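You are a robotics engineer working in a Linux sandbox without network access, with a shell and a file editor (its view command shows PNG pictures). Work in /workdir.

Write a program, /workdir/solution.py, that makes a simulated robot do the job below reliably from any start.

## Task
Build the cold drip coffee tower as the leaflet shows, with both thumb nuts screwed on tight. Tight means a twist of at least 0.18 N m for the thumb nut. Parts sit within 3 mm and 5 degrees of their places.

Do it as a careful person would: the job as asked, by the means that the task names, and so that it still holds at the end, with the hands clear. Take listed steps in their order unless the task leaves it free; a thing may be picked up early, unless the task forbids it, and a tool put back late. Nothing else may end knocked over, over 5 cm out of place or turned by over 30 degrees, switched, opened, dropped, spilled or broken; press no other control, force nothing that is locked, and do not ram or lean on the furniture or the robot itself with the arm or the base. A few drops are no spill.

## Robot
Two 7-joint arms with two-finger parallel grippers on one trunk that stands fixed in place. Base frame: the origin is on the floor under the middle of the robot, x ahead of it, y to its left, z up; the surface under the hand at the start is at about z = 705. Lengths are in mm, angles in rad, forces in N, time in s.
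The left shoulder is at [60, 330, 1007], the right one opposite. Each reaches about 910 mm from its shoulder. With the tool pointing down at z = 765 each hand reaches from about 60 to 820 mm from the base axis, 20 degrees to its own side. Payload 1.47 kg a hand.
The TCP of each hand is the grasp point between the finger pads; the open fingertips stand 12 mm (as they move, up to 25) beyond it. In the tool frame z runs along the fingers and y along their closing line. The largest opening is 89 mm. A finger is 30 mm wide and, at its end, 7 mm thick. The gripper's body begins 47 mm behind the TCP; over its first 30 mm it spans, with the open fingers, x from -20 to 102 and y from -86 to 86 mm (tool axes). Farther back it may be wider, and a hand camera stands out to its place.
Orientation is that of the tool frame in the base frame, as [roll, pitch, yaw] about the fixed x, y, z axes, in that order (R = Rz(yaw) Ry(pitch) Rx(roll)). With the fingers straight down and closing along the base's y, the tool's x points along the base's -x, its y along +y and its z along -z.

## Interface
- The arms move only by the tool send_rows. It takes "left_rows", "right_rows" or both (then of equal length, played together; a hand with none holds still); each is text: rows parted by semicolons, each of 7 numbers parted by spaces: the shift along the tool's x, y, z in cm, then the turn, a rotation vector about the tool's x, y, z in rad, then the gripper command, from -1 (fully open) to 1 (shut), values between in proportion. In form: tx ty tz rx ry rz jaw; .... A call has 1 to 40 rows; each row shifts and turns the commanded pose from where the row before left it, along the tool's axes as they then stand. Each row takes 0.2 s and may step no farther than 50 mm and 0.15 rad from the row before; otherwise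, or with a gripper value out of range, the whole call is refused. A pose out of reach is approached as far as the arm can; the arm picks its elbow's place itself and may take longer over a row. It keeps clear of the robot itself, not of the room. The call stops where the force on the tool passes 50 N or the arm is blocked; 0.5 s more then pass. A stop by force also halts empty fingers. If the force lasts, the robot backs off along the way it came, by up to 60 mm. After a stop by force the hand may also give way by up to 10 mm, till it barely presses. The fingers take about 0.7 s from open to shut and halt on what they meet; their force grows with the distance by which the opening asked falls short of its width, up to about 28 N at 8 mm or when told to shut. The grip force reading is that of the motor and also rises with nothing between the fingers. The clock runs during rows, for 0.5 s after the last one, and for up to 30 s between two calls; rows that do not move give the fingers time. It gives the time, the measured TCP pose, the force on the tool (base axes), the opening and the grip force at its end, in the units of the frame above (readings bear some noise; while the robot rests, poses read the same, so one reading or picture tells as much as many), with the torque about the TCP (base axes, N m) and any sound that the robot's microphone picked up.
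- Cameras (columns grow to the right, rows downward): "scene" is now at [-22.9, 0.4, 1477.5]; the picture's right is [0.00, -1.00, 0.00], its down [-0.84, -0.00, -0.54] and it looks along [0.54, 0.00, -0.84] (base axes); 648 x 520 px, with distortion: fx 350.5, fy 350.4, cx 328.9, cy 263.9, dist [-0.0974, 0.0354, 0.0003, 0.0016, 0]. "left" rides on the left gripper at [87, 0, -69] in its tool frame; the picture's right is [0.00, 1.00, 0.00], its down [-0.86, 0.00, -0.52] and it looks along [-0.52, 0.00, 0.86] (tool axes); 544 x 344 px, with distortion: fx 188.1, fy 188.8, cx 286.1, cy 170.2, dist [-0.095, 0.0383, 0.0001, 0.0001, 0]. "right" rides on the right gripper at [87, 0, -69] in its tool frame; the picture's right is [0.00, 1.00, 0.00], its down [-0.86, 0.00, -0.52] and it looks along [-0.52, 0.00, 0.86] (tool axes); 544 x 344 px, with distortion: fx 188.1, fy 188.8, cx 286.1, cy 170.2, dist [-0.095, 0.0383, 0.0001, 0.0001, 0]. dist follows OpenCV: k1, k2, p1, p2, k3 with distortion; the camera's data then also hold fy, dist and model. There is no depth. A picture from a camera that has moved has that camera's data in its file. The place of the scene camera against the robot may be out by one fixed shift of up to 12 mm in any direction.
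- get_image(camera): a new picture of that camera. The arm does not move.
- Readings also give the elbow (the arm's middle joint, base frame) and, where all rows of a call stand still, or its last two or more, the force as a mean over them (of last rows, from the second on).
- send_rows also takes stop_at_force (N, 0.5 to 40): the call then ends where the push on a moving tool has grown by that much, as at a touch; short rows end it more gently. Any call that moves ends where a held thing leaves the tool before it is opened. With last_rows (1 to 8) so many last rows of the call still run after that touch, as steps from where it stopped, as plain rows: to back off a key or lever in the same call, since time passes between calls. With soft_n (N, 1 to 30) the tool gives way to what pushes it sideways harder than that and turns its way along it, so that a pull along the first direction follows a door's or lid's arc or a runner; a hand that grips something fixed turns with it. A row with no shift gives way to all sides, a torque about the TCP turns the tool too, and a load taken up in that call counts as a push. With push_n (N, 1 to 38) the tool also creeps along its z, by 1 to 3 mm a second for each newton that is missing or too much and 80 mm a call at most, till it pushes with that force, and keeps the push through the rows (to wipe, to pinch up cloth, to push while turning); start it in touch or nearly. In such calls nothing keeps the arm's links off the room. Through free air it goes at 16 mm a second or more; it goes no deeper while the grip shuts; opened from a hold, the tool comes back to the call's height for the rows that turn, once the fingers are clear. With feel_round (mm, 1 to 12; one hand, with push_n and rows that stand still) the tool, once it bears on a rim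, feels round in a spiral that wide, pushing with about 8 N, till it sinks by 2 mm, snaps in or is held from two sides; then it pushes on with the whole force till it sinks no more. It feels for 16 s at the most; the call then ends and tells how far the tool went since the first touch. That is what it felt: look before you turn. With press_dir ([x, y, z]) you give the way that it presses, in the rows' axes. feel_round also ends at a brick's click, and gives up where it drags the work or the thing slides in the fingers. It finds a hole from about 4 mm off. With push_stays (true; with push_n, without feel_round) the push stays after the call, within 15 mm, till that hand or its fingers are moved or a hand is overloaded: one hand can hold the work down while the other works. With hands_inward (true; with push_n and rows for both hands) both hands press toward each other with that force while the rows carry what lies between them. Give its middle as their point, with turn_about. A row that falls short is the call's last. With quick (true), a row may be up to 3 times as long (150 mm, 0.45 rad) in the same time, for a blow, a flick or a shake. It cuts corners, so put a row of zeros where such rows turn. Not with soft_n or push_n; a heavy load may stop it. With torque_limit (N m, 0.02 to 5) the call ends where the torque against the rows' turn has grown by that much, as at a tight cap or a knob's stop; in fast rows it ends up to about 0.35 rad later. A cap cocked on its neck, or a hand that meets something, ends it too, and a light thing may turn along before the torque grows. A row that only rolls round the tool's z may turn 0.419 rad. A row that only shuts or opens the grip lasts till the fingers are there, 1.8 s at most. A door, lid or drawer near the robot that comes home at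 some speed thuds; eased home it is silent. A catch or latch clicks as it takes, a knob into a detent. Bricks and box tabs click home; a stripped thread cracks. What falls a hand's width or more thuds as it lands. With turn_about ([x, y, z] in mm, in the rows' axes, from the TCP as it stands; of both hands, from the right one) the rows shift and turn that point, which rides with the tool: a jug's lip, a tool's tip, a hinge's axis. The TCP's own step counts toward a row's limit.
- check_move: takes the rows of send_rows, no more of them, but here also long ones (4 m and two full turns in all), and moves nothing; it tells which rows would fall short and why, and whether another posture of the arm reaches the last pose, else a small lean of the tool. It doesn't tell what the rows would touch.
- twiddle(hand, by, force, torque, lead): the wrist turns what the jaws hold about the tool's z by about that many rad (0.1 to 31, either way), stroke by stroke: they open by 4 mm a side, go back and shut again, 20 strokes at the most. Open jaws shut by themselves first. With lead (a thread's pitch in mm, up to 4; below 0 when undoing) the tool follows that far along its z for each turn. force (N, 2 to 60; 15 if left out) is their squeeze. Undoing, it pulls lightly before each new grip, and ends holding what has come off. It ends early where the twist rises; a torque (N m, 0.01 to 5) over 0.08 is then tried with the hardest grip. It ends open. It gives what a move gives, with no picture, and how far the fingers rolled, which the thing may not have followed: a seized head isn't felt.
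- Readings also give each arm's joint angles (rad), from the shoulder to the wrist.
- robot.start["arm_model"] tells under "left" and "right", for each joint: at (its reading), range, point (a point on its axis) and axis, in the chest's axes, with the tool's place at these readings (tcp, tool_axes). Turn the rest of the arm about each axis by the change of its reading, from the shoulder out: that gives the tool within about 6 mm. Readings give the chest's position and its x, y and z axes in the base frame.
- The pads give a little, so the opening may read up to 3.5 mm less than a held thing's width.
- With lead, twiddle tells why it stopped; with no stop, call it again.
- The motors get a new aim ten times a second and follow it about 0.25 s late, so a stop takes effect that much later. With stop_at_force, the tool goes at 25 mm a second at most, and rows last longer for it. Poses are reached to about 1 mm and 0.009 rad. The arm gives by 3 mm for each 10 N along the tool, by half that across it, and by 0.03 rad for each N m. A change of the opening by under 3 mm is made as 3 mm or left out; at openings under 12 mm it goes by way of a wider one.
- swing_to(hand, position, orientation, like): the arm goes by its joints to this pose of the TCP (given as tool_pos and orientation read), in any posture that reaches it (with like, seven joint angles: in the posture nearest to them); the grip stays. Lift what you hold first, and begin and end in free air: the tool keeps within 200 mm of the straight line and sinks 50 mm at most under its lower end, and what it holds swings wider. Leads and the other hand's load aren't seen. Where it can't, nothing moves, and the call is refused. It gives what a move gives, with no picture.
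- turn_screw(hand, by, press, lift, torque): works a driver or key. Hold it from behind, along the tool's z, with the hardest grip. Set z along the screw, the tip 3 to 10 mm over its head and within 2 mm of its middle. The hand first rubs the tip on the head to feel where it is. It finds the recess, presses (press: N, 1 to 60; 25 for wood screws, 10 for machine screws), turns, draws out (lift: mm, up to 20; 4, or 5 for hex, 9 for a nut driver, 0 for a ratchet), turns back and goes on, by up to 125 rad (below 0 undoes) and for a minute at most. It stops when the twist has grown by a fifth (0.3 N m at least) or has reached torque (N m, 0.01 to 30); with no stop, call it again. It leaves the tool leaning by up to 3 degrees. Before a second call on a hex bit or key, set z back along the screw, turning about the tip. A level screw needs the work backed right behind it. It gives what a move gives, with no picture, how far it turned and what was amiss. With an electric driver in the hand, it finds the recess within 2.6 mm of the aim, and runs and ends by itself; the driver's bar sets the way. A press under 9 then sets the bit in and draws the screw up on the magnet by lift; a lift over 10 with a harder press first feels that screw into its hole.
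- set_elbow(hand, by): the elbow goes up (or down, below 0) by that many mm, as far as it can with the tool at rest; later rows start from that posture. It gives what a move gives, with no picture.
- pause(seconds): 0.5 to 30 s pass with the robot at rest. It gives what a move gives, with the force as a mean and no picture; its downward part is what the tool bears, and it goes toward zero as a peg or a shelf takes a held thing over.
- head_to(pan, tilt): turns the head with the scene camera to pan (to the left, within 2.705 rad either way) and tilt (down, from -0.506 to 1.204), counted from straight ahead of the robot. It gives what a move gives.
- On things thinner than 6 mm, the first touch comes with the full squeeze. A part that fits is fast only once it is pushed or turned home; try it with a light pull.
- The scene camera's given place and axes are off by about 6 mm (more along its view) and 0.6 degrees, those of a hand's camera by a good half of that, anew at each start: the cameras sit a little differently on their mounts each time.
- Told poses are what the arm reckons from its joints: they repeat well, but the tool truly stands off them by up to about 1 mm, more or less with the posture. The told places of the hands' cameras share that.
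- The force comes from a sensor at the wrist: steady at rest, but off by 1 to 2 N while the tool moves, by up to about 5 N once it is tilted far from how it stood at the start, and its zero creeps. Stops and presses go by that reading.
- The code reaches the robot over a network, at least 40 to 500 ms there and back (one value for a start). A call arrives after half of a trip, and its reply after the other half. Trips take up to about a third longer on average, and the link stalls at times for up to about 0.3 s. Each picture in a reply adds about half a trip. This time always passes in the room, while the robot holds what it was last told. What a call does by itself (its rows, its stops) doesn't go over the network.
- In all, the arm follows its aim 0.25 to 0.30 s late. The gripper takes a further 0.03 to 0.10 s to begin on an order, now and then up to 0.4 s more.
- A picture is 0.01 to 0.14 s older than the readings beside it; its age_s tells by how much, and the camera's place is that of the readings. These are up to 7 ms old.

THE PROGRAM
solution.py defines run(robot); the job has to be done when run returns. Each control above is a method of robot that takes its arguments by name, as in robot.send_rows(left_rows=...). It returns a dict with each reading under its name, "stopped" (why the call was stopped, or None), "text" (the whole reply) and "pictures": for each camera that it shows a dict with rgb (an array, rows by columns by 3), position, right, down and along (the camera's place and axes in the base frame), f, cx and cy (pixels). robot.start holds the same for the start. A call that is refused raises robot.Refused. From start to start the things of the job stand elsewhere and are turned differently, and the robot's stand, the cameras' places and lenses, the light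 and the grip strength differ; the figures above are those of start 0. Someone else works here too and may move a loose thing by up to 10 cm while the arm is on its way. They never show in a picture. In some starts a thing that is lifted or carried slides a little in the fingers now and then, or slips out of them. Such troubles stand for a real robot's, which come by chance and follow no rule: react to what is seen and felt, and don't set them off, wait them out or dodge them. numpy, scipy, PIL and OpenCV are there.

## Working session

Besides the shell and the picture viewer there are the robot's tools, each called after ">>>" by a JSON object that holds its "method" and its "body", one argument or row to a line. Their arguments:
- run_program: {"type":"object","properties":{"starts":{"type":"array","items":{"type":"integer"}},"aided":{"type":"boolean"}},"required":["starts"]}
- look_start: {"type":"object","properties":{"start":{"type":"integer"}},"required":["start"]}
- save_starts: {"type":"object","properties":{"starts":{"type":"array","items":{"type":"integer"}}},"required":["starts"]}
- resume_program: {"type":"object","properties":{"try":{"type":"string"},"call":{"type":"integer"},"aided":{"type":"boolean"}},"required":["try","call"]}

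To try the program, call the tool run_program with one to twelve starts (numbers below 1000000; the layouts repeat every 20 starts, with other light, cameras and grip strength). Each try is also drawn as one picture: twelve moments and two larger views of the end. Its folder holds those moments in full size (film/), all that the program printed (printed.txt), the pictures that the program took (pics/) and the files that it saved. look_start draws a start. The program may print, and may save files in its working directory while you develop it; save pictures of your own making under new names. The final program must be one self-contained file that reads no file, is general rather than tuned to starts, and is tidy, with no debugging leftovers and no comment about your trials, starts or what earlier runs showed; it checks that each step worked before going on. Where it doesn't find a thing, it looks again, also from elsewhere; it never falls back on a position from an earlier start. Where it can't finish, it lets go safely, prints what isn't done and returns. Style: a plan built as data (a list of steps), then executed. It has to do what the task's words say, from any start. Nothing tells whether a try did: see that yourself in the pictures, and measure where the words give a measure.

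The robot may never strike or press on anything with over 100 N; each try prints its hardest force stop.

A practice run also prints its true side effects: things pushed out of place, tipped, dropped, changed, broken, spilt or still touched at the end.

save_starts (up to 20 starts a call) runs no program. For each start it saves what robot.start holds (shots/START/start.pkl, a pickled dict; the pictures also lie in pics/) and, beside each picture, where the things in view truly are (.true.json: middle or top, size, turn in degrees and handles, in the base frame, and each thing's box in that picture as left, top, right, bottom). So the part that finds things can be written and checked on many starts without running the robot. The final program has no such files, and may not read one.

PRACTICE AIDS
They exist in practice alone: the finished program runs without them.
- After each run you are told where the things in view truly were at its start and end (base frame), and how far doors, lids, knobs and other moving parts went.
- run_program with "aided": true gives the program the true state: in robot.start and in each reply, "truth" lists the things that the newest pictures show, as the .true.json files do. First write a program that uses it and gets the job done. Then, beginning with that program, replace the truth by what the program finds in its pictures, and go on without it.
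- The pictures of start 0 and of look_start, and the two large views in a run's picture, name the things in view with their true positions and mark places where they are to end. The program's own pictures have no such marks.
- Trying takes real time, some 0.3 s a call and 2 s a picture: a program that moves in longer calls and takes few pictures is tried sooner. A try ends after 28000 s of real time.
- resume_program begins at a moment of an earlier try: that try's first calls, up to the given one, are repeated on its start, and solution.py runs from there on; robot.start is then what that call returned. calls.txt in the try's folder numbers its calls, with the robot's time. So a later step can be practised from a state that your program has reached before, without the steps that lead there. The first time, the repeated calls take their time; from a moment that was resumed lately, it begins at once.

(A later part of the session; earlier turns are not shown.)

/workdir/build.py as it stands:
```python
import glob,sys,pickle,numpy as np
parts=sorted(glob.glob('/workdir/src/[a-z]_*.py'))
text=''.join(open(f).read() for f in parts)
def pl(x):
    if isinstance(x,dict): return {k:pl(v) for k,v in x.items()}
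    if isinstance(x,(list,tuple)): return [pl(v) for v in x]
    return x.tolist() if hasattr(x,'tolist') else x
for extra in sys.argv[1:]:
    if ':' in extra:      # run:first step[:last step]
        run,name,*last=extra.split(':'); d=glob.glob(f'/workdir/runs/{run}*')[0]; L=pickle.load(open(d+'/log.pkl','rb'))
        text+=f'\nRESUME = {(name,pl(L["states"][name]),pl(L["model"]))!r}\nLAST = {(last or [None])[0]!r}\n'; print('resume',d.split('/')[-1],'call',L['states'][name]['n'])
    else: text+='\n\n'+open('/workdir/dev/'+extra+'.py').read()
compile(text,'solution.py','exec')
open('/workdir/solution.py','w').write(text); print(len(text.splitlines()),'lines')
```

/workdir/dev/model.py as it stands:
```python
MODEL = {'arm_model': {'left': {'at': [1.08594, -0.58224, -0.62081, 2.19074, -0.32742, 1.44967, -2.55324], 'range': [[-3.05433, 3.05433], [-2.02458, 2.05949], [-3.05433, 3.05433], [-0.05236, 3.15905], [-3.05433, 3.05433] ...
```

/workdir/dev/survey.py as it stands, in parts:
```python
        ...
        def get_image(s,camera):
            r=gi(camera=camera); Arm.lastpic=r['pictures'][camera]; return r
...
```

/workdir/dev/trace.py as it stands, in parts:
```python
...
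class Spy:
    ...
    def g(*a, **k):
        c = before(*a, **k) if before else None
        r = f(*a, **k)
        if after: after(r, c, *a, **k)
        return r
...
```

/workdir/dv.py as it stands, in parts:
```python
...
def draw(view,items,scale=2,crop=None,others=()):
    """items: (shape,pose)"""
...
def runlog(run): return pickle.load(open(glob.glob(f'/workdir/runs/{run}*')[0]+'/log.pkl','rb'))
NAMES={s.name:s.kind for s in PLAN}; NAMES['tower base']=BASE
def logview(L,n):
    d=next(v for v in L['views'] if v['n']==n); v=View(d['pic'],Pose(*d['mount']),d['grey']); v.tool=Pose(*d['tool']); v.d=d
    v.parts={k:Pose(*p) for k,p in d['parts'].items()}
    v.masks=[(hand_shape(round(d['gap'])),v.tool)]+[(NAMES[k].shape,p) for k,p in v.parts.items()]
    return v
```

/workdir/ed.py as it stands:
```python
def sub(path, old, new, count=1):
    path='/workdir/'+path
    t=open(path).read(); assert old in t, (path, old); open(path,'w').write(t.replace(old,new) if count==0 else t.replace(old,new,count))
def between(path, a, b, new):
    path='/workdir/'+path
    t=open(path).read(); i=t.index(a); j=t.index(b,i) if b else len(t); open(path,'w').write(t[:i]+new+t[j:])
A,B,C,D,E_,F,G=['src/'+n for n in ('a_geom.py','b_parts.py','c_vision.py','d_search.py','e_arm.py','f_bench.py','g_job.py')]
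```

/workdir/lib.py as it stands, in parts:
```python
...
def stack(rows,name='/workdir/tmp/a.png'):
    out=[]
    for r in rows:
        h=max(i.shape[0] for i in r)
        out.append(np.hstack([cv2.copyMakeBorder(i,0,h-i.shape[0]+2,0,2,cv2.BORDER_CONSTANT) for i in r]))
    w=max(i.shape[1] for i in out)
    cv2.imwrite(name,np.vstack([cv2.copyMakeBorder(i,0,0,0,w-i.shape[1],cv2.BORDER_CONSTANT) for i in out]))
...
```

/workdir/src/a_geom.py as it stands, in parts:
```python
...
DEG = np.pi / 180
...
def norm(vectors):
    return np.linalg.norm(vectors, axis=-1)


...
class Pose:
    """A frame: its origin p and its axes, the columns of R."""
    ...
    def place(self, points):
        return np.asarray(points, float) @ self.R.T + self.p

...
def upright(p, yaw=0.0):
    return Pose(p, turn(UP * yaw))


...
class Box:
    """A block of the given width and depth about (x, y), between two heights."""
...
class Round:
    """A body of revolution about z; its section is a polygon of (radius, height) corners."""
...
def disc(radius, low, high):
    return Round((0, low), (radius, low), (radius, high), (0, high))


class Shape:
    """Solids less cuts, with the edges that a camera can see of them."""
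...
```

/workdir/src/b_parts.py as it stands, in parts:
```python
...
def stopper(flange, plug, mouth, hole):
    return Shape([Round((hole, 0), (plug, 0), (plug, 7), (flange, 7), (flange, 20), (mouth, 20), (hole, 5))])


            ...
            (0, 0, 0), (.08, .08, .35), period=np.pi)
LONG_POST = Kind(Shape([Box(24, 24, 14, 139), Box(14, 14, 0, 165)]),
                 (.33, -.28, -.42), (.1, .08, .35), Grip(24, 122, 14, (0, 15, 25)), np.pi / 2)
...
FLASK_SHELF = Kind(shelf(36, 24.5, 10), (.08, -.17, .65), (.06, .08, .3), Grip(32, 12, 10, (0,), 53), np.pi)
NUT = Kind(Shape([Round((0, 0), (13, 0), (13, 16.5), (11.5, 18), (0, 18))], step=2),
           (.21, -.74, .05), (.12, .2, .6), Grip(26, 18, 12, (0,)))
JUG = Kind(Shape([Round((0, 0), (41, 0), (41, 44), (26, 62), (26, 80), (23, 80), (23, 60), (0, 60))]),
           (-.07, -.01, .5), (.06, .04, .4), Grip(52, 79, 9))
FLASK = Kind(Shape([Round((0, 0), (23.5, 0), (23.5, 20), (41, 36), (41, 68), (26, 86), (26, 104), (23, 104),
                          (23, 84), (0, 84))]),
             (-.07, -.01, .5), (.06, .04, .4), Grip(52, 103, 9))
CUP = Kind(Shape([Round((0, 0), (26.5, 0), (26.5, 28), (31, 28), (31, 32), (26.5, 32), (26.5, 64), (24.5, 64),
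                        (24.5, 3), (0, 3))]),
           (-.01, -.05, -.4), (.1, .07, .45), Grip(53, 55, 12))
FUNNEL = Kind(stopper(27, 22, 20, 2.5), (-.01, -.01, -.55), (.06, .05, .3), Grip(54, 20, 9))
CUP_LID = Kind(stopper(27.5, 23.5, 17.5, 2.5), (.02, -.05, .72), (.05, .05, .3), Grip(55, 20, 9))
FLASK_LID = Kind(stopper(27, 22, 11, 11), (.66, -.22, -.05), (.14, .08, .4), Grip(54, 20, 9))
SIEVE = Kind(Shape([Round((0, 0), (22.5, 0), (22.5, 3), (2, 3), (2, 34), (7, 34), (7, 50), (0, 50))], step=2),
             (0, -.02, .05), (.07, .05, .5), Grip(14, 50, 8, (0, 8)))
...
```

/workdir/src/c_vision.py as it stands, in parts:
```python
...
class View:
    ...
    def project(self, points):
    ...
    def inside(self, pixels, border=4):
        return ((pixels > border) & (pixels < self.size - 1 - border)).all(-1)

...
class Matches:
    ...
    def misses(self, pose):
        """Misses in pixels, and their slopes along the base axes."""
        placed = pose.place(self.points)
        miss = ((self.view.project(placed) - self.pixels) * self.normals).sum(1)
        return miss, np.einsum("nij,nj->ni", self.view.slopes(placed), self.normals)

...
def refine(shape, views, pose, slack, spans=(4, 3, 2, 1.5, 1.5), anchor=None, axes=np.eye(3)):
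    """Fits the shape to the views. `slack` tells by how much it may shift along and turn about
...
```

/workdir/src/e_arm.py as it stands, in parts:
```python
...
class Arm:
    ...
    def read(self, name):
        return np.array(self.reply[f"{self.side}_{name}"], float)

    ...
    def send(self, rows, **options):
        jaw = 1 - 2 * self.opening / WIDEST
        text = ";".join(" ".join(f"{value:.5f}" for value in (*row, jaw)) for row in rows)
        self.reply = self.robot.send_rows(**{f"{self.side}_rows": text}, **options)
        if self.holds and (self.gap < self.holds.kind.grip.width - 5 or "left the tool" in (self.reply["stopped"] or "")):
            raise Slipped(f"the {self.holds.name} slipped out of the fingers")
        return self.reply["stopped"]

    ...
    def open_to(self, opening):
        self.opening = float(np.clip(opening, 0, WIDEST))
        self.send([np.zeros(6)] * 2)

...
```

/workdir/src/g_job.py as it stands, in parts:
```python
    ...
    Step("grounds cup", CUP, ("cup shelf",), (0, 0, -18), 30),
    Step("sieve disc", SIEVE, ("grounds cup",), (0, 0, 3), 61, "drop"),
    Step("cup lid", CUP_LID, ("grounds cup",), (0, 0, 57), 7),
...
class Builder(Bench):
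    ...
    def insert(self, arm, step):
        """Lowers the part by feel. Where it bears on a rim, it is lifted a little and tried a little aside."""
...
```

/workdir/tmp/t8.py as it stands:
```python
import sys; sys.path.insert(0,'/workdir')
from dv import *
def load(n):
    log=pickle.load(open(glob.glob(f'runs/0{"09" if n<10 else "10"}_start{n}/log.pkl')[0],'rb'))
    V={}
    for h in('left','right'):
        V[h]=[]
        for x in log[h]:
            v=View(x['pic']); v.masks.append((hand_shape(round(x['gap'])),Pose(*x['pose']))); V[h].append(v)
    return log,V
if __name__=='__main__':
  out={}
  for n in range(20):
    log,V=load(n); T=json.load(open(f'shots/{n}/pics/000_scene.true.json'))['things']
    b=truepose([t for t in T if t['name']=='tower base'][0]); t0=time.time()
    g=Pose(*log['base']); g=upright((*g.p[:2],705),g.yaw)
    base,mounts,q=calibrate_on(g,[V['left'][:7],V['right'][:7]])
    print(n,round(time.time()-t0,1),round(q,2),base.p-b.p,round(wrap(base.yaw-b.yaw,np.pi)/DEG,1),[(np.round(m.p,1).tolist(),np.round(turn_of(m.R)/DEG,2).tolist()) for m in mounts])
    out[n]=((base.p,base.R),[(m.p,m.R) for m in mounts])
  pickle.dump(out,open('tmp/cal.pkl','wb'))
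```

View /workdir/runs/015_start1/film.png

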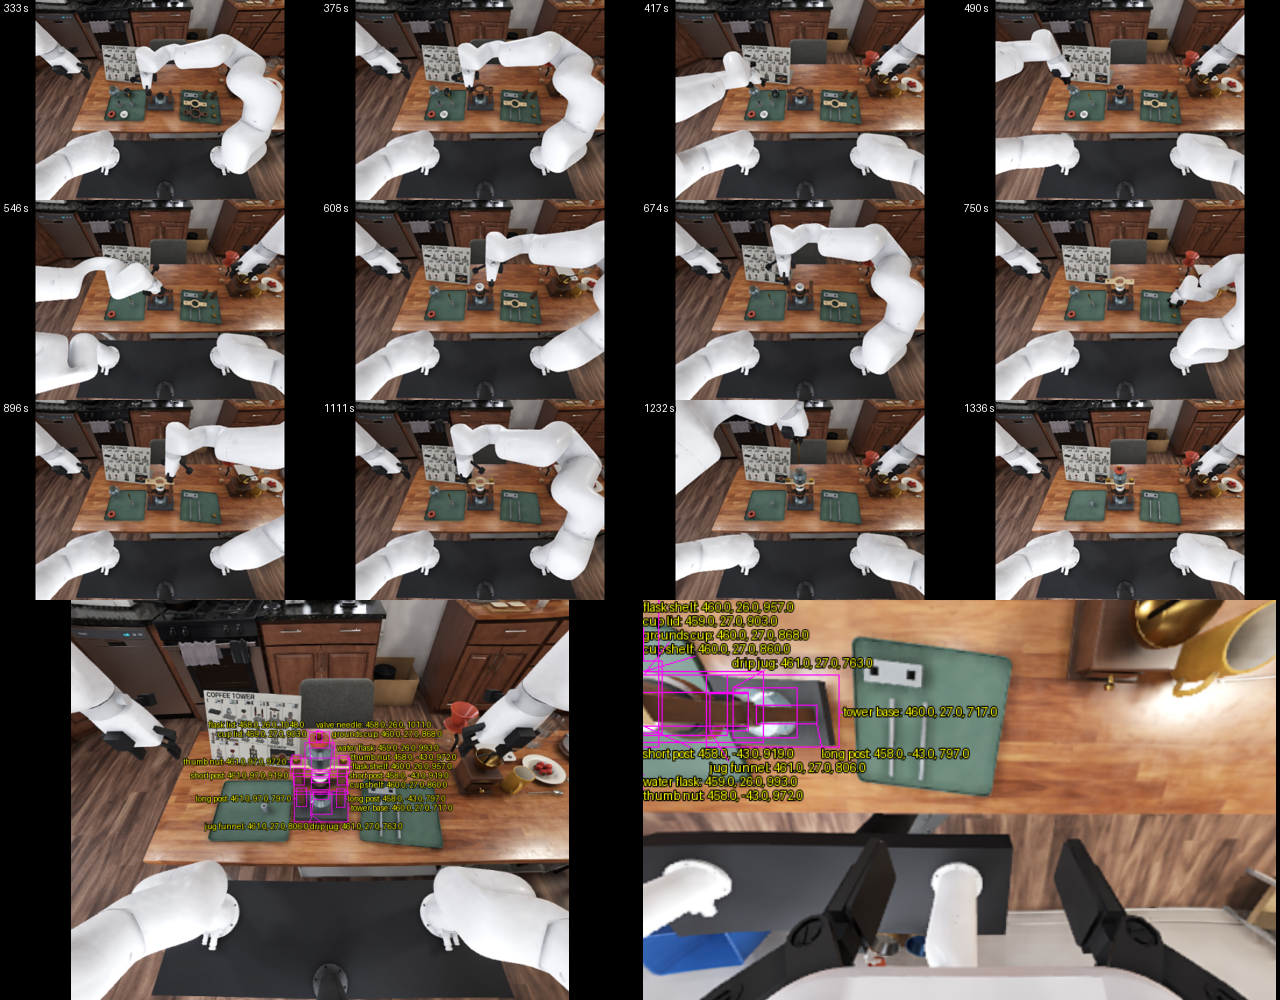

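```bash
cd /workdir && cat > tmp/u3.py <<'E'
import sys; sys.path.insert(0,'/workdir')
from dv import *
rows=[];row=[]
for run,names in (('015',('first thumb nut','second thumb nut','valve needle','flask lid')),('014',('sieve disc','cup lid','grounds cup')),('011',('jug funnel',))):
    L=runlog(run)
    for name in names:
        ns=[v['n'] for v in L['views'] if v['holds']==name]
        v=logview(L,ns[-1 if name!='valve needle' else 0]); P=v.parts[name]
        if name=='valve needle':
            v0=logview(L,ns[0])
        im=draw(v,[(NAMES[name].shape,P)],4,14); print(name,ns,im.shape); row.append(im)
        if sum(i.shape[1] for i in row)>1100: rows.append(row); row=[]
stack(rows+[row] if row else rows)
L=runlog('014'); print([t for t in logview(L,268).d['truth'] if 'sieve' in t['name'] or 'cup' in t['name']])
E
python3 tmp/u3.py
```

```text
first thumb nut [391, 394, 397] (299, 278, 3)
second thumb nut [420, 423, 426] (301, 280, 3)
valve needle [476, 479, 482] (295, 211, 3)
flask lid [503, 506, 509] (466, 463, 3)
sieve disc [255, 258, 261] (423, 334, 3)
cup lid [281, 284, 287] (480, 481, 3)
grounds cup [230, 233, 236] (529, 496, 3)
jug funnel [88, 91, 94] (477, 478, 3)
[{'name': 'cup shelf', 'centre': [460.0, 28.0, 860.0], 'size': [176.0, 78.0, 12.0], 'yaw': -91.0, 'tilt': 0, 'foot_top_z': [854.0, 866.0]}, {'name': 'grounds cup', 'centre': [460.0, 28.0, 868.0], 'size': [62.0, 62.0, 64.0], 'yaw': 129.0, 'tilt': 0, 'foot_top_z': [836.0, 900.0]}, {'name': 'sieve disc', 'centre': [461.0, 29.0, 865.0], 'size': [45.0, 45.0, 50.0], 'yaw': -104.0, 'tilt': 0, 'foot_top_z': [840.0, 890.0]}, {'name': 'cup lid', 'centre': [357.0, 295.0, 719.0], 'size': [55.0, 55.0, 20.0], 'yaw': -90.0, 'tilt': 0, 'foot_top_z': [709.0, 729.0]}]
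```

View /workdir/tmp/a.png

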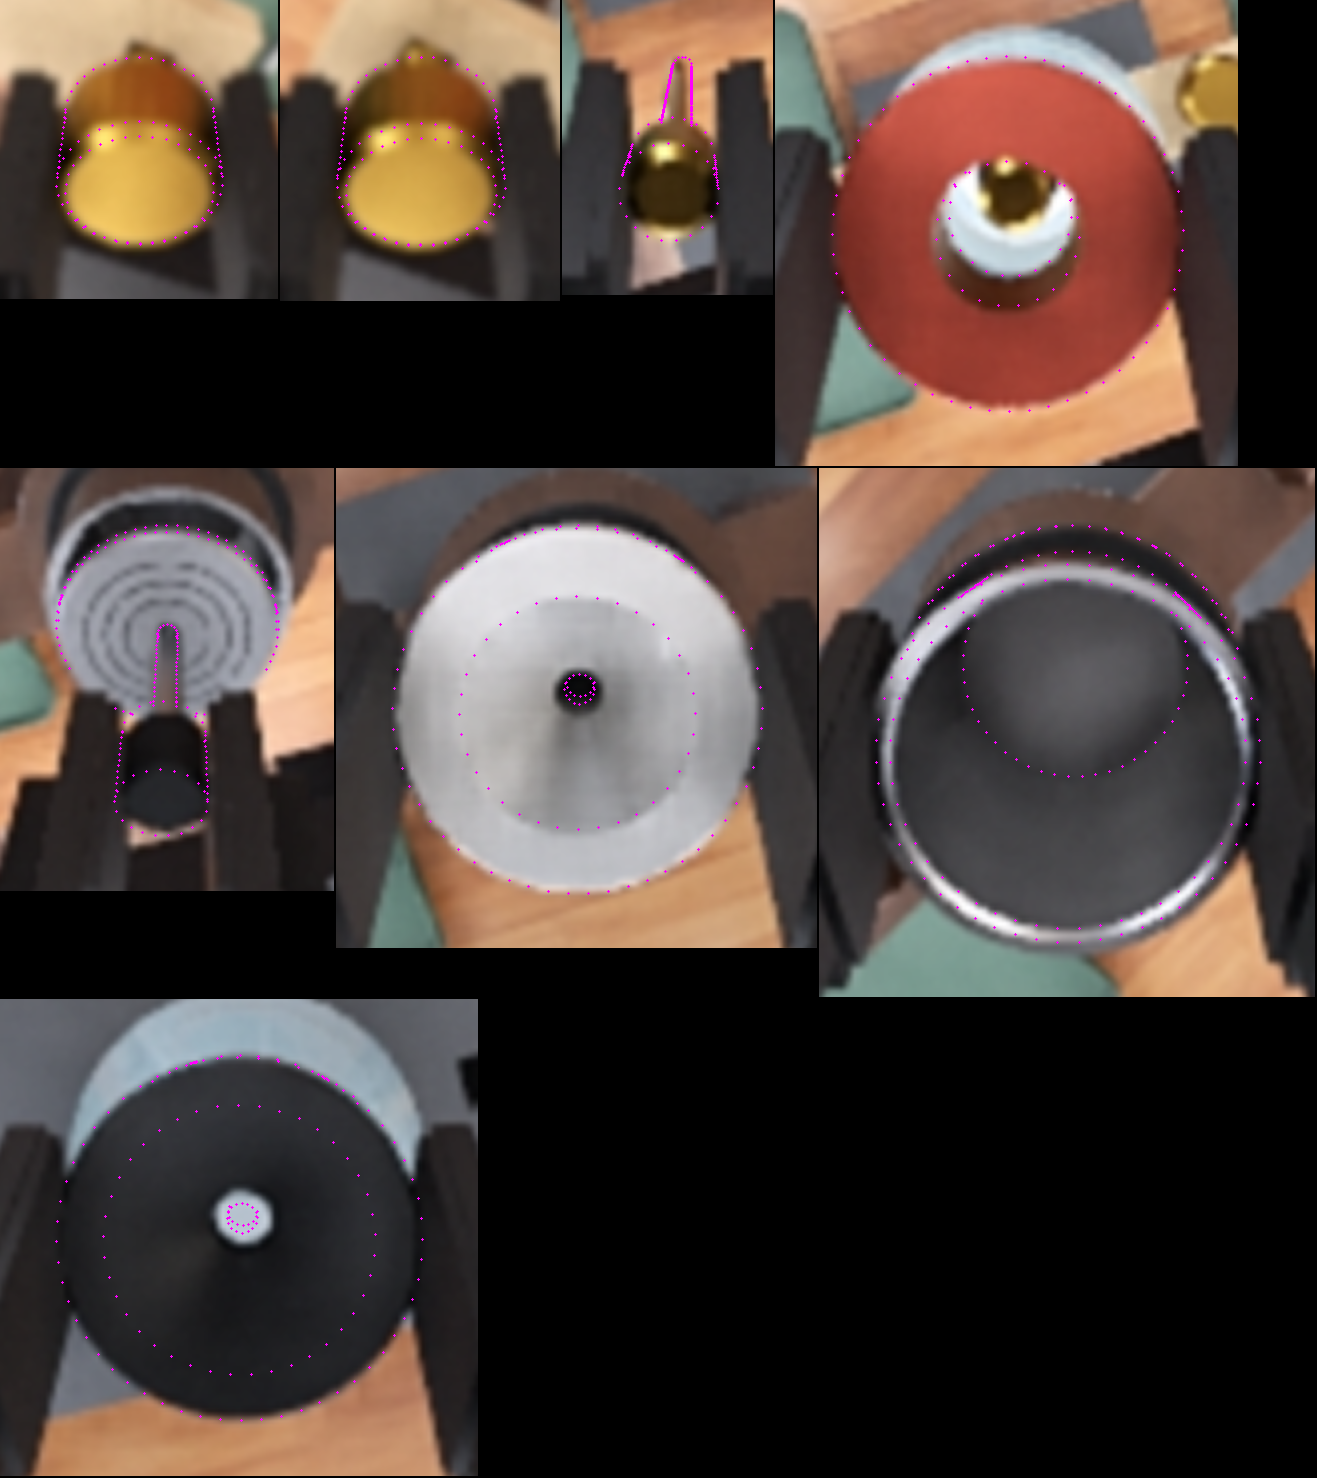

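```bash
cd /workdir && cat > tmp/u4.py <<'E'
import sys; sys.path.insert(0,'/workdir')
from dv import *
L=runlog('015')
for v in L['views']:
    if v['n']>=455:
        print(v['n'],v['holds'],np.round(v['tool'][0],1),[(t['name'][-6:],t['centre'],t['tilt']) for t in v['truth'] if t['name'] in('valve needle','water flask','flask lid')])
row=[]
for n in (446,463,479,482,490):
    try: v=logview(L,n)
    except StopIteration: continue
    P=v.parts['water flask']; c=v.project(P.place([[0,0,70]]))[0].astype(int)
    im=np.clip(v.image,0,255).astype(np.uint8)[max(c[1]-50,0):c[1]+50,c[0]-45:c[0]+45,::-1]
    row.append(cv2.resize(im,None,fx=4,fy=4,interpolation=cv2.INTER_CUBIC))
stack([row])
print([v['n'] for v in L['views']])
E
python3 tmp/u4.py
```

```text
456 water flask [ 453.7   29.9 1085.5] [(' flask', [460.0, 27.0, 1021.0], 0), ('needle', [449.0, 246.0, 775.0], 2), ('sk lid', [357.0, 390.0, 719.0], 0)]
463 None [ 451.9   28.9 1101.4] [(' flask', [459.0, 26.0, 993.0], 0), ('needle', [449.0, 246.0, 775.0], 2), ('sk lid', [357.0, 390.0, 719.0], 0)]
467 None [442.8 244.2 951.6] [(' flask', [459.0, 26.0, 993.0], 0), ('needle', [449.0, 246.0, 775.0], 2), ('sk lid', [357.0, 390.0, 719.0], 0)]
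469 None [445.1 245.1 881.4] [(' flask', [459.0, 26.0, 993.0], 0), ('needle', [449.0, 246.0, 775.0], 2), ('sk lid', [357.0, 390.0, 719.0], 0)]
471 None [444.8 245.4 847.1] [(' flask', [459.0, 26.0, 993.0], 0), ('needle', [449.0, 246.0, 775.0], 2), ('sk lid', [357.0, 390.0, 719.0], 0)]
476 valve needle [ 384.4   50.6 1228.2] [(' flask', [459.0, 26.0, 993.0], 0), ('needle', [391.0, 49.0, 1156.0], 1), ('sk lid', [357.0, 390.0, 719.0], 0)]
479 valve needle [ 450.4   30.3 1212.3] [(' flask', [459.0, 26.0, 993.0], 0), ('needle', [459.0, 27.0, 1140.0], 1), ('sk lid', [357.0, 390.0, 719.0], 0)]
482 valve needle [ 449.6   29.  1206.7] [(' flask', [459.0, 26.0, 993.0], 0), ('needle', [461.0, 24.0, 1135.0], 4), ('sk lid', [357.0, 390.0, 719.0], 0)]
490 None [ 438.    33.2 1133.7] [(' flask', [459.0, 26.0, 993.0], 0), ('needle', [460.0, 26.0, 1011.0], 1), ('sk lid', [357.0, 390.0, 719.0], 0)]
494 None [349.9 391.  835.7] [(' flask', [459.0, 26.0, 993.0], 0), ('needle', [460.0, 26.0, 1011.0], 1), ('sk lid', [357.0, 390.0, 719.0], 0)]
496 None [350.2 391.9 765.8] [(' flask', [459.0, 26.0, 993.0], 0), ('needle', [460.0, 26.0, 1011.0], 1), ('sk lid', [357.0, 390.0, 719.0], 0)]
498 None [349.6 391.9 737.4] [(' flask', [459.0, 26.0, 993.0], 0), ('needle', [460.0, 26.0, 1011.0], 1), ('sk lid', [357.0, 390.0, 719.0], 0)]
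503 flask lid [ 386.    50.9 1150.8] [(' flask', [459.0, 26.0, 993.0], 0), ('needle', [460.0, 26.0, 1011.0], 1), ('sk lid', [393.0, 49.0, 1127.0], 3)]
506 flask lid [ 450.8   29.4 1130.9] [(' flask', [459.0, 26.0, 993.0], 0), ('needle', [460.0, 26.0, 1011.0], 1), ('sk lid', [459.0, 27.0, 1107.0], 2)]
509 flask lid [ 450.8   29.5 1118. ] [(' flask', [459.0, 26.0, 993.0], 0), ('needle', [460.0, 26.0, 1011.0], 1), ('sk lid', [459.0, 26.0, 1094.0], 2)]
517 None [ 448.5   29.6 1115.3] [(' flask', [459.0, 26.0, 993.0], 0), ('needle', [458.0, 26.0, 1011.0], 0), ('sk lid', [458.0, 26.0, 1048.0], 0)]
[328, 330, 332, 338, 341, 344, 350, 355, 357, 359, 364, 367, 370, 378, 382, 384, 386, 391, 394, 397, 407, 411, 413, 415, 420, 423, 426, 436, 441, 443, 445, 450, 453, 456, 463, 467, 469, 471, 476, 479, 482, 490, 494, 496, 498, 503, 506, 509, 517]
```

View /workdir/tmp/a.png

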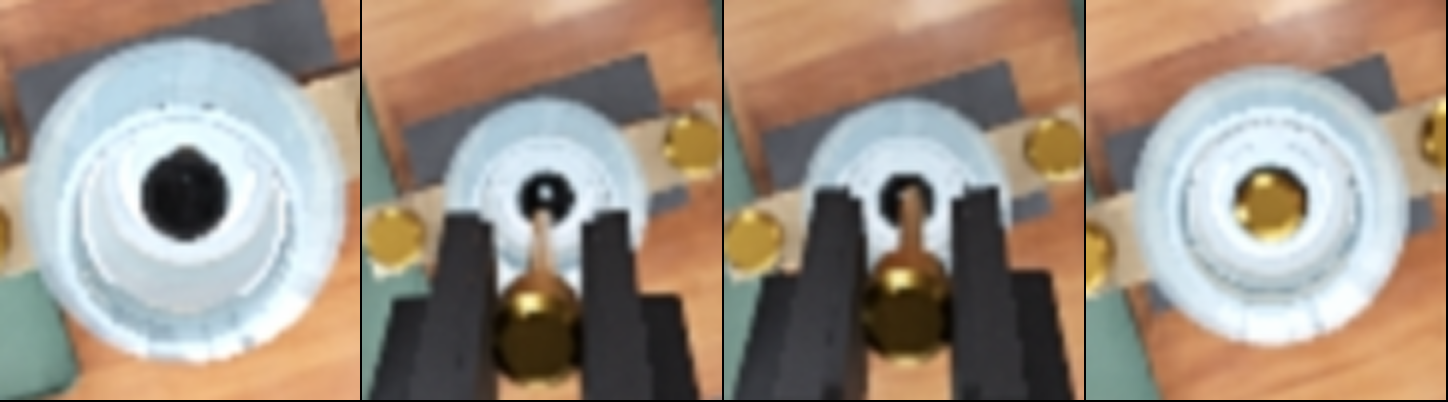

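```bash
cd /workdir && cat tmp/t9.py | head -30; cat > tmp/u5.py <<'E'
# fit section parameters to close views with the height known
import sys; sys.path.insert(0,'/workdir')
from dv import *
Ls={r:runlog(r) for r in ('011','014','015')}
def groups(word):
    out=[]
    for r,L in Ls.items():
        for d in L['views']:
            for name,(p,R) in d['parts'].items():
                if not name.endswith(word) or d['holds']==name: continue
                v=logview(L,d['n']); P=Pose(p,R); k=NAMES[name]; mid=P.place(k.shape.middle)
                T=[t for t in d['truth'] if t['name'].endswith(word) and norm(np.array(t['centre'])-mid)<6]
                if not T or norm(v.camera.p-mid)>290 or not v.inside(v.project(mid[None]),25)[0]: continue
                t=T[0]
                if t['foot_top_z'][0]>720: continue
                pose=Pose([*P.p[:2],t['foot_top_z'][0]-0.3],upright((0,0,0),P.yaw).R)
                v.masks=[m for m in v.masks if m[0] is not k.shape or norm(m[1].p-P.p)>1]
                out.append((v,pose,norm(v.camera.p-mid)))
    return sorted(out,key=lambda o:o[2])[:7]
def total(shape,G):
    s=0
    for v,pose,_ in G:
        f=refine(shape,[v],pose,[2,2,.05,.002,.002,.02],spans=(3,2,1.5))
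        m=f.matches[0]; s+=(m.clear*np.exp(-(m.misses(f.pose)[0]/0.5)**2)).mean()
    return s/len(G)
def tune(word,make,x):
    G=groups(word); x=np.array(x,float); best=total(make(*x),G); print(word,[int(g[2]) for g in G],x,round(best,3))
    for step in (1,.5,.25):
        for _ in range(3):
            old=best
            for i in range(len(x)):
                for sg in (1,-1):
                    y=x.copy(); y[i]+=sg*step
                    s=total(make(*y),G)
                    if s>best+0.002: best,x=s,y
            if best==old: break
    print('   ->',x,round(best,3),flush=True)
if __name__=='__main__':
  jobs={
 'funnel':(lambda f,m,h,zh,zf:Shape([Round((h,0),(22,0),(22,zf),(f,zf),(f,20),(m,20),(h,zh))]),[27,20,4.5,5,7]),
 'cup lid':(lambda f,m,h,zh,zf:Shape([Round((h,0),(23.5,0),(23.5,zf),(f,zf),(f,20),(m,20),(h,zh))]),[27.5,17.5,4,5,7]),
 'flask lid':(lambda f,m,h,zf:Shape([Round((h,0),(22,0),(22,zf),(f,zf),(f,20),(m,20),(h,5))]),[27,11,11,7]),
 'nut':(lambda r,z,c:Shape([Round((0,0),(r,0),(r,z),(c,18),(0,18))],step=2),[13,15.5,11.5]),
 'needle':(lambda r,z,k:Shape([Round((0,0),(r,4),(r,z),(k,z),(k,132),(0,132))],step=2),[2,114,7]),
 'disc':(lambda R,t,r,z,k:Shape([Round((0,0),(R,0),(R,t),(r,t),(r,z),(k,z),(k,50),(0,50))],step=2),[22.5,3,2,34,7]),
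 'grounds cup':(lambda r,a,b,F,i,f:Shape([Round((0,0),(r,0),(r,a),(F,a),(F,b),(r,b),(r,64),(i,64),(i,f),(0,f))]),[26.5,30,34,31,24.5,4]),
 'jug':(lambda R,a,n,b,i:Shape([Round((0,0),(R,0),(R,a),(n,b),(n,80),(i,80),(i,60),(0,60))]),[41,44,26,62,23]),
 'water flask':(lambda R,c,a,n,b,i:Shape([Round((0,0),(23.5,0),(23.5,20),(R,c),(R,a),(n,b),(n,104),(i,104),(i,84),(0,84))]),[41,36,68,26,86,23]),
 'short post':(lambda h,r:Shape([Box(24,24,0,h),disc(r,h,107)]),[85,4]),
 'long post':(lambda s,w,h:Shape([Box(24,24,14,s),Box(w,w,0,h)]),[139,14,165]),
  }
  for w in list(jobs)[int(sys.argv[1])::2]: tune(w,*jobs[w])
E
(python3 tmp/u5.py 0 > tmp/o1.txt 2>&1 & python3 tmp/u5.py 1 > tmp/o2.txt 2>&1; wait); cat tmp/o1.txt tmp/o2.txt; python3 -c "
import json;
for t in json.load(open('/workdir/shots/1/pics/000_scene.true.json'))['things'] if isinstance(json.load(open('/workdir/shots/1/pics/000_scene.true.json')),dict) else json.load(open('/workdir/shots/1/pics/000_scene.true.json')): print(t['name'],t['size'],t.get('foot_top_z'))"
```

```text
import sys; sys.path.insert(0,'/workdir'); sys.path.insert(0,'/workdir/tmp')
from dv import *
from t8 import load
cal=pickle.load(open('tmp/cal.pkl','rb'))
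def setup(n):
    log,V=load(n); base=Pose(*cal[n][0])
    for h,m in zip(('left','right'),cal[n][1]):
        for v in V[h]: v.camera=v.told@Pose(*m)
        pts=base.place([(x,y,24) for x in(-85,-55,55,85) for y in(-45,-25,25,45)])
        grey=np.median(np.vstack([v.colours(v.project(pts))[v.sees(pts)] for v in V[h][:7]]),0)
        for v in V[h]: v.grey=grey
    T=json.load(open(f'shots/{n}/pics/000_scene.true.json'))['things']
    return base,V,T
if __name__=='__main__':
  res={}
  for n in map(int,sys.argv[1:]):
    base,V,T=setup(n); t0=time.time()
    for name,kind in KIND.items():
        if kind is BASE: continue
        tr=[truepose(t) for t in T if t['name']==name]
        side=1 if tr[0].p[1]>base.p[1] else -1
        views=V['left' if side>0 else 'right'][7:]
        z=base.p[2]+(12 if 'shelf' in name else 4)
        lean=.15 if 'shelf' in name else .02; slack=[8,8,4 if 'shelf' in name else 1.5,lean,lean,.2]
        fits=candidates(kind,views,(450,base.p[1]+side*290,z),(280,260),slack,count=8 if 'post' in name else 4)
        fits=[polished(kind,views,f,slack) for f in fits[:len(tr)+2] if f.score>0.12]
        fits=[f for f in fits if -4<f.pose.p[2]-base.p[2]<18]
        row=[(f.score,min(norm(f.pose.p-t.p) for t in tr),f.pose.p) for f in fits]
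        good=[r for r in row if r[1]<5]; bad=[r for r in row if r[1]>=15]
        if name=='thumb nut': bad=[r for r in bad if not 70<r[1]<90]
funnel [123, 151, 220] [27.  20.   4.5  5.   7. ] 0.392
   -> [27.   15.25  4.5   6.    6.  ] 0.43
flask lid [122, 152, 169, 189, 218, 219, 237] [27. 11. 11.  7.] 0.558
Traceback (most recent call last):
  File "/workdir/tmp/u5.py", line 52, in <module>
    for w in list(jobs)[int(sys.argv[1])::2]: tune(w,*jobs[w])
                                              ~~~~^^^^^^^^^^^^
  File "/workdir/tmp/u5.py", line 34, in tune
    s=total(make(*y),G)
  File "/workdir/tmp/u5.py", line 24, in total
    m=f.matches[0]; s+=(m.clear*np.exp(-(m.misses(f.pose)[0]/0.5)**2)).mean()
      ~~~~~~~~~^^^
IndexError: list index out of range
cup lid [124, 151, 156, 179, 214, 220, 233] [27.5 17.5  4.   5.   7. ] 0.466
   -> [27.25 18.    4.    7.75  8.  ] 0.623
nut [126, 147, 187, 203, 209, 252, 262] [13.  15.5 11.5] 0.404
   -> [13.   15.75 11.  ] 0.499
disc [136, 159, 180, 189, 206, 208, 209] [22.5  3.   2.  34.   7. ] 0.356
   -> [21.5   4.75  3.   35.75  7.  ] 0.537
jug [152, 181, 250] [41. 44. 26. 62. 23.] 0.502
   -> [41.   44.75 26.   63.   23.75] 0.614
short post [127, 127, 128, 182, 183, 184, 185] [85.  4.] 0.628
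   -> [85.  4.] 0.628
tower base [200.0, 124.0, 24.0] [705.0, 729.0]
long post [24.0, 24.0, 165.0] [710.0, 875.0]
short post [24.0, 24.0, 107.0] [709.0, 816.0]
long post [24.0, 24.0, 165.0] [710.0, 875.0]
short post [24.0, 24.0, 107.0] [709.0, 816.0]
drip jug [82.0, 82.0, 80.0] [709.0, 789.0]
jug funnel [54.0, 54.0, 20.0] [709.0, 729.0]
cup shelf [176.0, 78.0, 12.0] [717.0, 729.0]
grounds cup [62.0, 62.0, 64.0] [709.0, 773.0]
sieve disc [45.0, 45.0, 50.0] [709.0, 759.0]
cup lid [55.0, 55.0, 20.0] [709.0, 729.0]
flask shelf [176.0, 72.0, 12.0] [717.0, 729.0]
water flask [82.0, 82.0, 104.0] [709.0, 813.0]
valve needle [14.0, 14.0, 132.0] [709.0, 841.0]
flask lid [54.0, 54.0, 20.0] [709.0, 729.0]
thumb nut [26.0, 26.0, 18.0] [709.0, 727.0]
```

```bash
cd /workdir && sed -i 's/        m=f.matches\[0\]; s+=/        if not f.matches: continue\n        m=f.matches[0]; s+=/; s/for w in list(jobs)\[int(sys.argv\[1\])::2\]/for w in sys.argv[1:]/' tmp/u5.py && (python3 tmp/u5.py "flask lid" needle  "long post" > tmp/o1.txt 2>&1 & python3 tmp/u5.py "grounds cup" "water flask" > tmp/o2.txt 2>&1; wait); cat tmp/o1.txt tmp/o2.txt; python3 - <<'E'
import sys; sys.path.insert(0,'/workdir')
from dv import *
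L=runlog('014'); row=[]
def crop(v,c,h=45,s=4):
    c=v.project(np.array([c],float))[0].astype(int); im=np.clip(v.image,0,255).astype(np.uint8)[max(c[1]-h,0):c[1]+h,max(c[0]-h,0):c[0]+h,::-1]
    return cv2.resize(im,None,fx=s,fy=s,interpolation=cv2.INTER_CUBIC)
row=[crop(logview(L,n),p) for n,p in ((248,(447,345,730)),(246,(449,246,780)),(217,(530,230,745)),(217,(540,397,760)))]
stack([row])
E
```

```text
flask lid [122, 152, 169, 189, 218, 219, 237] [27. 11. 11.  7.] 0.558
   -> [26.75 11.75 11.75  6.75] 0.662
needle [120, 125, 135, 152, 154, 171, 176] [  2. 114.   7.] 0.201
   -> [  3.  113.5   7. ] 0.386
long post [122, 148, 148, 185, 186, 192, 201] [139.  14. 165.] 0.466
   -> [138.5  14.5 163. ] 0.509
grounds cup [134, 169, 188, 213, 239, 239, 277] [26.5 30.  34.  31.  24.5  4. ] 0.501
   -> [26.5  30.   35.   31.25 23.5   4.  ] 0.561
water flask [101, 127, 163, 165, 190, 193, 230] [41. 36. 68. 26. 86. 23.] 0.437
   -> [41.   34.5  70.   26.   88.   23.75] 0.593
```

View /workdir/tmp/a.png

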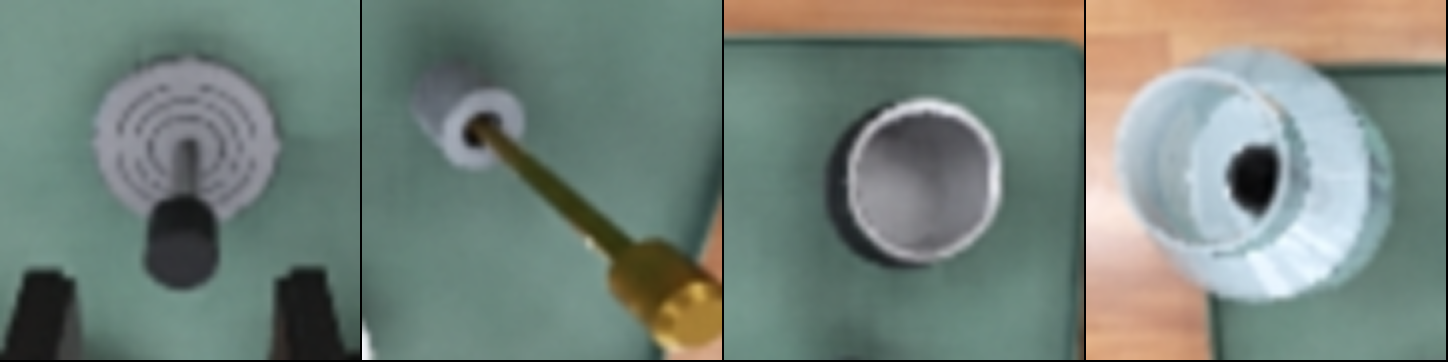

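```bash
cd /workdir && python3 - <<'E'
from ed import *
sub(B,'(flange, 20), (mouth, 20), (hole, 5))','(flange, 20), (mouth, 20), (hole, 7))')
sub(B,'Box(14, 14, 0, 165)','Box(14.2, 14.2, 0, 164.5)')
sub(B,'(13, 16.5), (11.5, 18)','(13, 15.8), (11, 18)')
sub(B,'(41, 44), (26, 62), (26, 80), (23, 80), (23, 60)','(41, 45), (26, 63), (26, 80), (23.7, 80), (23.7, 60)')
sub(B,'''(41, 36), (41, 68), (26, 86), (26, 104), (23, 104),
                          (23, 84)''','''(41, 35), (41, 70), (26, 88), (26, 104), (23.7, 104),
                          (23.7, 84)''')
sub(B,'''(26.5, 28), (31, 28), (31, 32), (26.5, 32), (26.5, 64), (24.5, 64),
                        (24.5, 3), (0, 3)''','''(26.5, 30), (31, 30), (31, 35), (26.5, 35), (26.5, 64), (23.7, 64),
                        (23.7, 4), (0, 4)''')
sub(B,'stopper(27, 22, 20, 2.5)','stopper(27, 22.5, 17.5, 4.5)')
sub(B,'stopper(27.5, 23.5, 17.5, 2.5)','stopper(27.4, 22.5, 18, 4)')
sub(B,'stopper(27, 22, 11, 11)','stopper(26.9, 22.5, 11.8, 11.8)')
sub(B,'(22.5, 0), (22.5, 3), (2, 3), (2, 34), (7, 34)','(21.6, 0), (21.6, 4.5), (2.8, 4.5), (2.8, 36), (7, 36)')
sub(G,'(0, 0, 3), 61','(0, 0, 4), 60')
E
cat > dev/screw.py <<'E'
def run(robot):
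    np.set_printoptions(precision=1, suppress=True, linewidth=200)
    class S:
        start = {**MODEL, **robot.start}; send_rows = robot.send_rows; get_image = robot.get_image
    a = Arm(S, 'right'); a.opening = 0.0; a.send([np.zeros(6)])
    out = []
    def truth(tag, s=None):
        r = robot.get_image(camera='scene'); T = r['truth'] + robot.get_image(camera='right')['truth']
        T = {(t['name'][:5], t['centre'][2] > 900): (t['centre'], t['yaw'], t['tilt']) for t in T if abs(t['centre'][1] + 43) < 10}
        out.append(f'{tag} {a.pose.p} hd {a.pose.yaw / DEG:.1f} j7 {a.read("joint angles")[6]:.1f} F{a.force} T{a.read("ft_torque") * 1000} {(s or "")[:20]} {sorted(T.items())}'.replace('.0,', ','))
    def roll(by, step=0.3, lead=1.25, **k):
        n = int(np.ceil(abs(by) / step))
        return a.send([[0, 0, by / n * lead / 2 / np.pi / 10, 0, 0, by / n]] * n + [np.zeros(6)], **k)
    truth('start')
    s = roll(1.5, torque_limit=0.1); truth('roll', s)
    for k in range(20):
        a.open_to(34); h = a.pose.yaw; roll(-(1.3 - h), 0.41, 0); a.open_to(0)
        s = roll(2.6, 0.25, torque_limit=0.08)
        if s or k % 4 == 0: truth(f'roll {k}', s)
        if s: break
    for k in range(14):
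        roll(0.04, 0.02); truth('tighten')
        if abs(a.read('ft_torque')[2]) > 0.3: break
    a.open_to(34); truth('open'); a.open_to(0); truth('shut')
    for k in range(5):
        roll(-0.02, 0.02); truth('back')
    a.open_to(34); truth('open'); a.open_to(0); truth('shut')
    for k in range(7):
        roll(0.02, 0.02); truth('again')
    print('\n'.join(out))
E
python3 build.py model screw
```

```text
1153 lines
```

>>> {"method": "resume_program", "body": {
  "try": "015_start1",
  "call": 399,
  "aided": true
}}

```text
start 1: the program ran to its end; ended at 1058 s after 186 calls; force stops 0; side effects: none; picture: runs/016_start1/film.png
truly, at the start (base frame, mm): tower base middle [460.0, 27.0, 717.0], turned -91.0 degrees; long post middle [534.0, -184.0, 792.0], turned -97.0 degrees; short post middle [516.0, -323.0, 762.0], turned -97.0 degrees; long post middle [525.0, -253.0, 792.0], turned -97.0 degrees; short post middle [507.0, -392.0, 762.0], turned -97.0 degrees; drip jug middle [540.0, 193.0, 749.0], turned -90.0 degrees; jug funnel middle [357.0, 200.0, 719.0], turned -90.0 degrees; cup shelf middle [364.0, -228.0, 723.0], turned -97.0 degrees; grounds cup middle [544.0, 295.0, 741.0], turned -90.0 degrees; sieve disc middle [447.0, 345.0, 734.0], turned -90.0 degrees; cup lid middle [357.0, 295.0, 719.0], turned -90.0 degrees; flask shelf middle [446.0, -238.0, 723.0], turned -97.0 degrees; water flask middle [540.0, 397.0, 761.0], turned -90.0 degrees; valve needle middle [449.0, 246.0, 775.0], turned -90.0 degrees; flask lid middle [357.0, 390.0, 719.0], turned -90.0 degrees; thumb nut middle [344.0, -366.0, 718.0], turned -97.0 degrees
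truly, at the end (base frame, mm): tower base middle [460.0, 27.0, 717.0], turned -91.0 degrees; long post middle [461.0, 97.0, 797.0], turned -1.0 degrees; short post middle [458.0, -42.0, 919.0], turned -92.0 degrees; long post middle [458.0, -43.0, 797.0], turned -92.0 degrees; short post middle [462.0, 97.0, 919.0], turned -1.0 degrees; drip jug middle [461.0, 27.0, 763.0], turned -105.0 degrees; jug funnel middle [461.0, 27.0, 806.0], turned -118.0 degrees; cup shelf middle [460.0, 27.0, 860.0], turned -91.0 degrees; grounds cup middle [460.0, 28.0, 868.0], turned 128.0 degrees; cup lid middle [460.0, 29.0, 903.0], turned -78.0 degrees; flask shelf middle [460.0, 28.0, 963.0], turned -91.0 degrees; water flask middle [540.0, 397.0, 761.0], turned -90.0 degrees; valve needle middle [449.0, 246.0, 775.0], turned -90.0 degrees; flask lid middle [357.0, 390.0, 719.0], turned -90.0 degrees; thumb nut middle [344.0, -366.0, 718.0], turned -97.0 degrees; thumb nut middle [428.0, -369.0, 718.0], turned -84.0 degrees
k [ 458.8  -40.3 1003.7] hd -105.5 j7 2.5 F[0.  0.3 0.9] T[-50.   0. -10.]  [(('long ', False), ([458, -43, 797.0], -92, 0)), (('short', True), ([458, -42, 919.0], -92, 0))]
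back [ 458.9  -39.9 1004.7] hd -104.5 j7 2.5 F[-0.1  0.1  1. ] T[-20. -10. -10.]  [(('long ', False), ([458, -43, 797.0], -92, 0)), (('short', True), ([458, -42, 919.0], -92, 0))]
back [ 458.8  -40.  1004.6] hd -103.2 j7 2.4 F[0.  0.2 1. ] T[-30.   0. -10.]  [(('long ', False), ([458, -43, 797.0], -92, 0)), (('short', True), ([458, -42, 919.0], -92, 0))]
back [ 458.8  -39.9 1004.5] hd -102.2 j7 2.4 F[0.  0.5 0.9] T[-70.   0. -10.]  [(('long ', False), ([458, -43, 797.0], -92, 0)), (('short', True), ([458, -42, 919.0], -92, 0))]
back [ 458.8  -39.9 1004.5] hd -101.0 j7 2.4 F[0.  0.3 0.9] T[-50.   0. -10.]  [(('long ', False), ([458, -43, 797.0], -92, 0)), (('short', True), ([458, -42, 919.0], -92, 0))]
open [ 459.9  -40.2 1004.4] hd -101.0 j7 2.4 F[-0.1  0.3  0.9] T[-40. -10. -10.]  [(('long ', False), ([458, -43, 797.0], -92, 0)), (('short', True), ([458, -42, 919.0], -92, 0))]
shut [ 459.9  -40.2 1004.4] hd -101.0 j7 2.4 F[0.  0.4 0.9] T[-60.   0. -10.]  [(('long ', False), ([458, -43, 797.0], -92, 0)), (('short', True), ([458, -42, 919.0], -92, 0))]
again [ 459.9  -40.2 1004.4] hd -102.0 j7 2.4 F[0.1 0.3 0.8] T[-40.  10. -10.]  [(('long ', False), ([458, -43, 797.0], -92, 0)), (('short', True), ([458, -42, 919.0], -92, 0))]
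again [ 459.8  -40.2 1004.4] hd -103.0 j7 2.4 F[-0.2  0.3  1. ] T[-40. -30. -10.]  [(('long ', False), ([458, -43, 797.0], -92, 0)), (('short', True), ([458, -42, 919.0], -92, 0))]
again [ 459.8  -40.2 1004.4] hd -104.3 j7 2.5 F[-0.1  0.3  0.8] T[-50.   0. -10.]  [(('long ', False), ([458, -43, 797.0], -92, 0)), (('short', True), ([458, -42, 919.0], -92, 0))]
again [ 459.8  -40.2 1004.3] hd -105.4 j7 2.5 F[-0.2  0.2  0.9] T[-30. -20. -10.]  [(('long ', False), ([458, -43, 797.0], -92, 0)), (('short', True), ([458, -42, 919.0], -92, 0))]
again [ 459.8  -40.1 1004.3] hd -106.7 j7 2.5 F[0.  0.3 0.8] T[-60.  10. -10.]  [(('long ', False), ([458, -43, 797.0], -92, 0)), (('short', True), ([458, -42, 919.0], -92, 0))]
again [ 459.8  -40.1 1004.3] hd -107.7 j7 2.5 F[-0.1  0.3  1. ] T[-50. -10. -10.]  [(('long ', False), ([458, -43, 797.0], -92, 0)), (('short', True), ([458, -42, 919.0], -92, 0))]
again [ 459.8  -40.1 1004.3] hd -108.7 j7 2.5 F[0.  0.4 0.8] T[-60.   0. -10.]  [(('long ', False), ([458, -43, 797.0], -92, 0)), (('short', True), ([458, -42, 919.0], -92, 0))]
```

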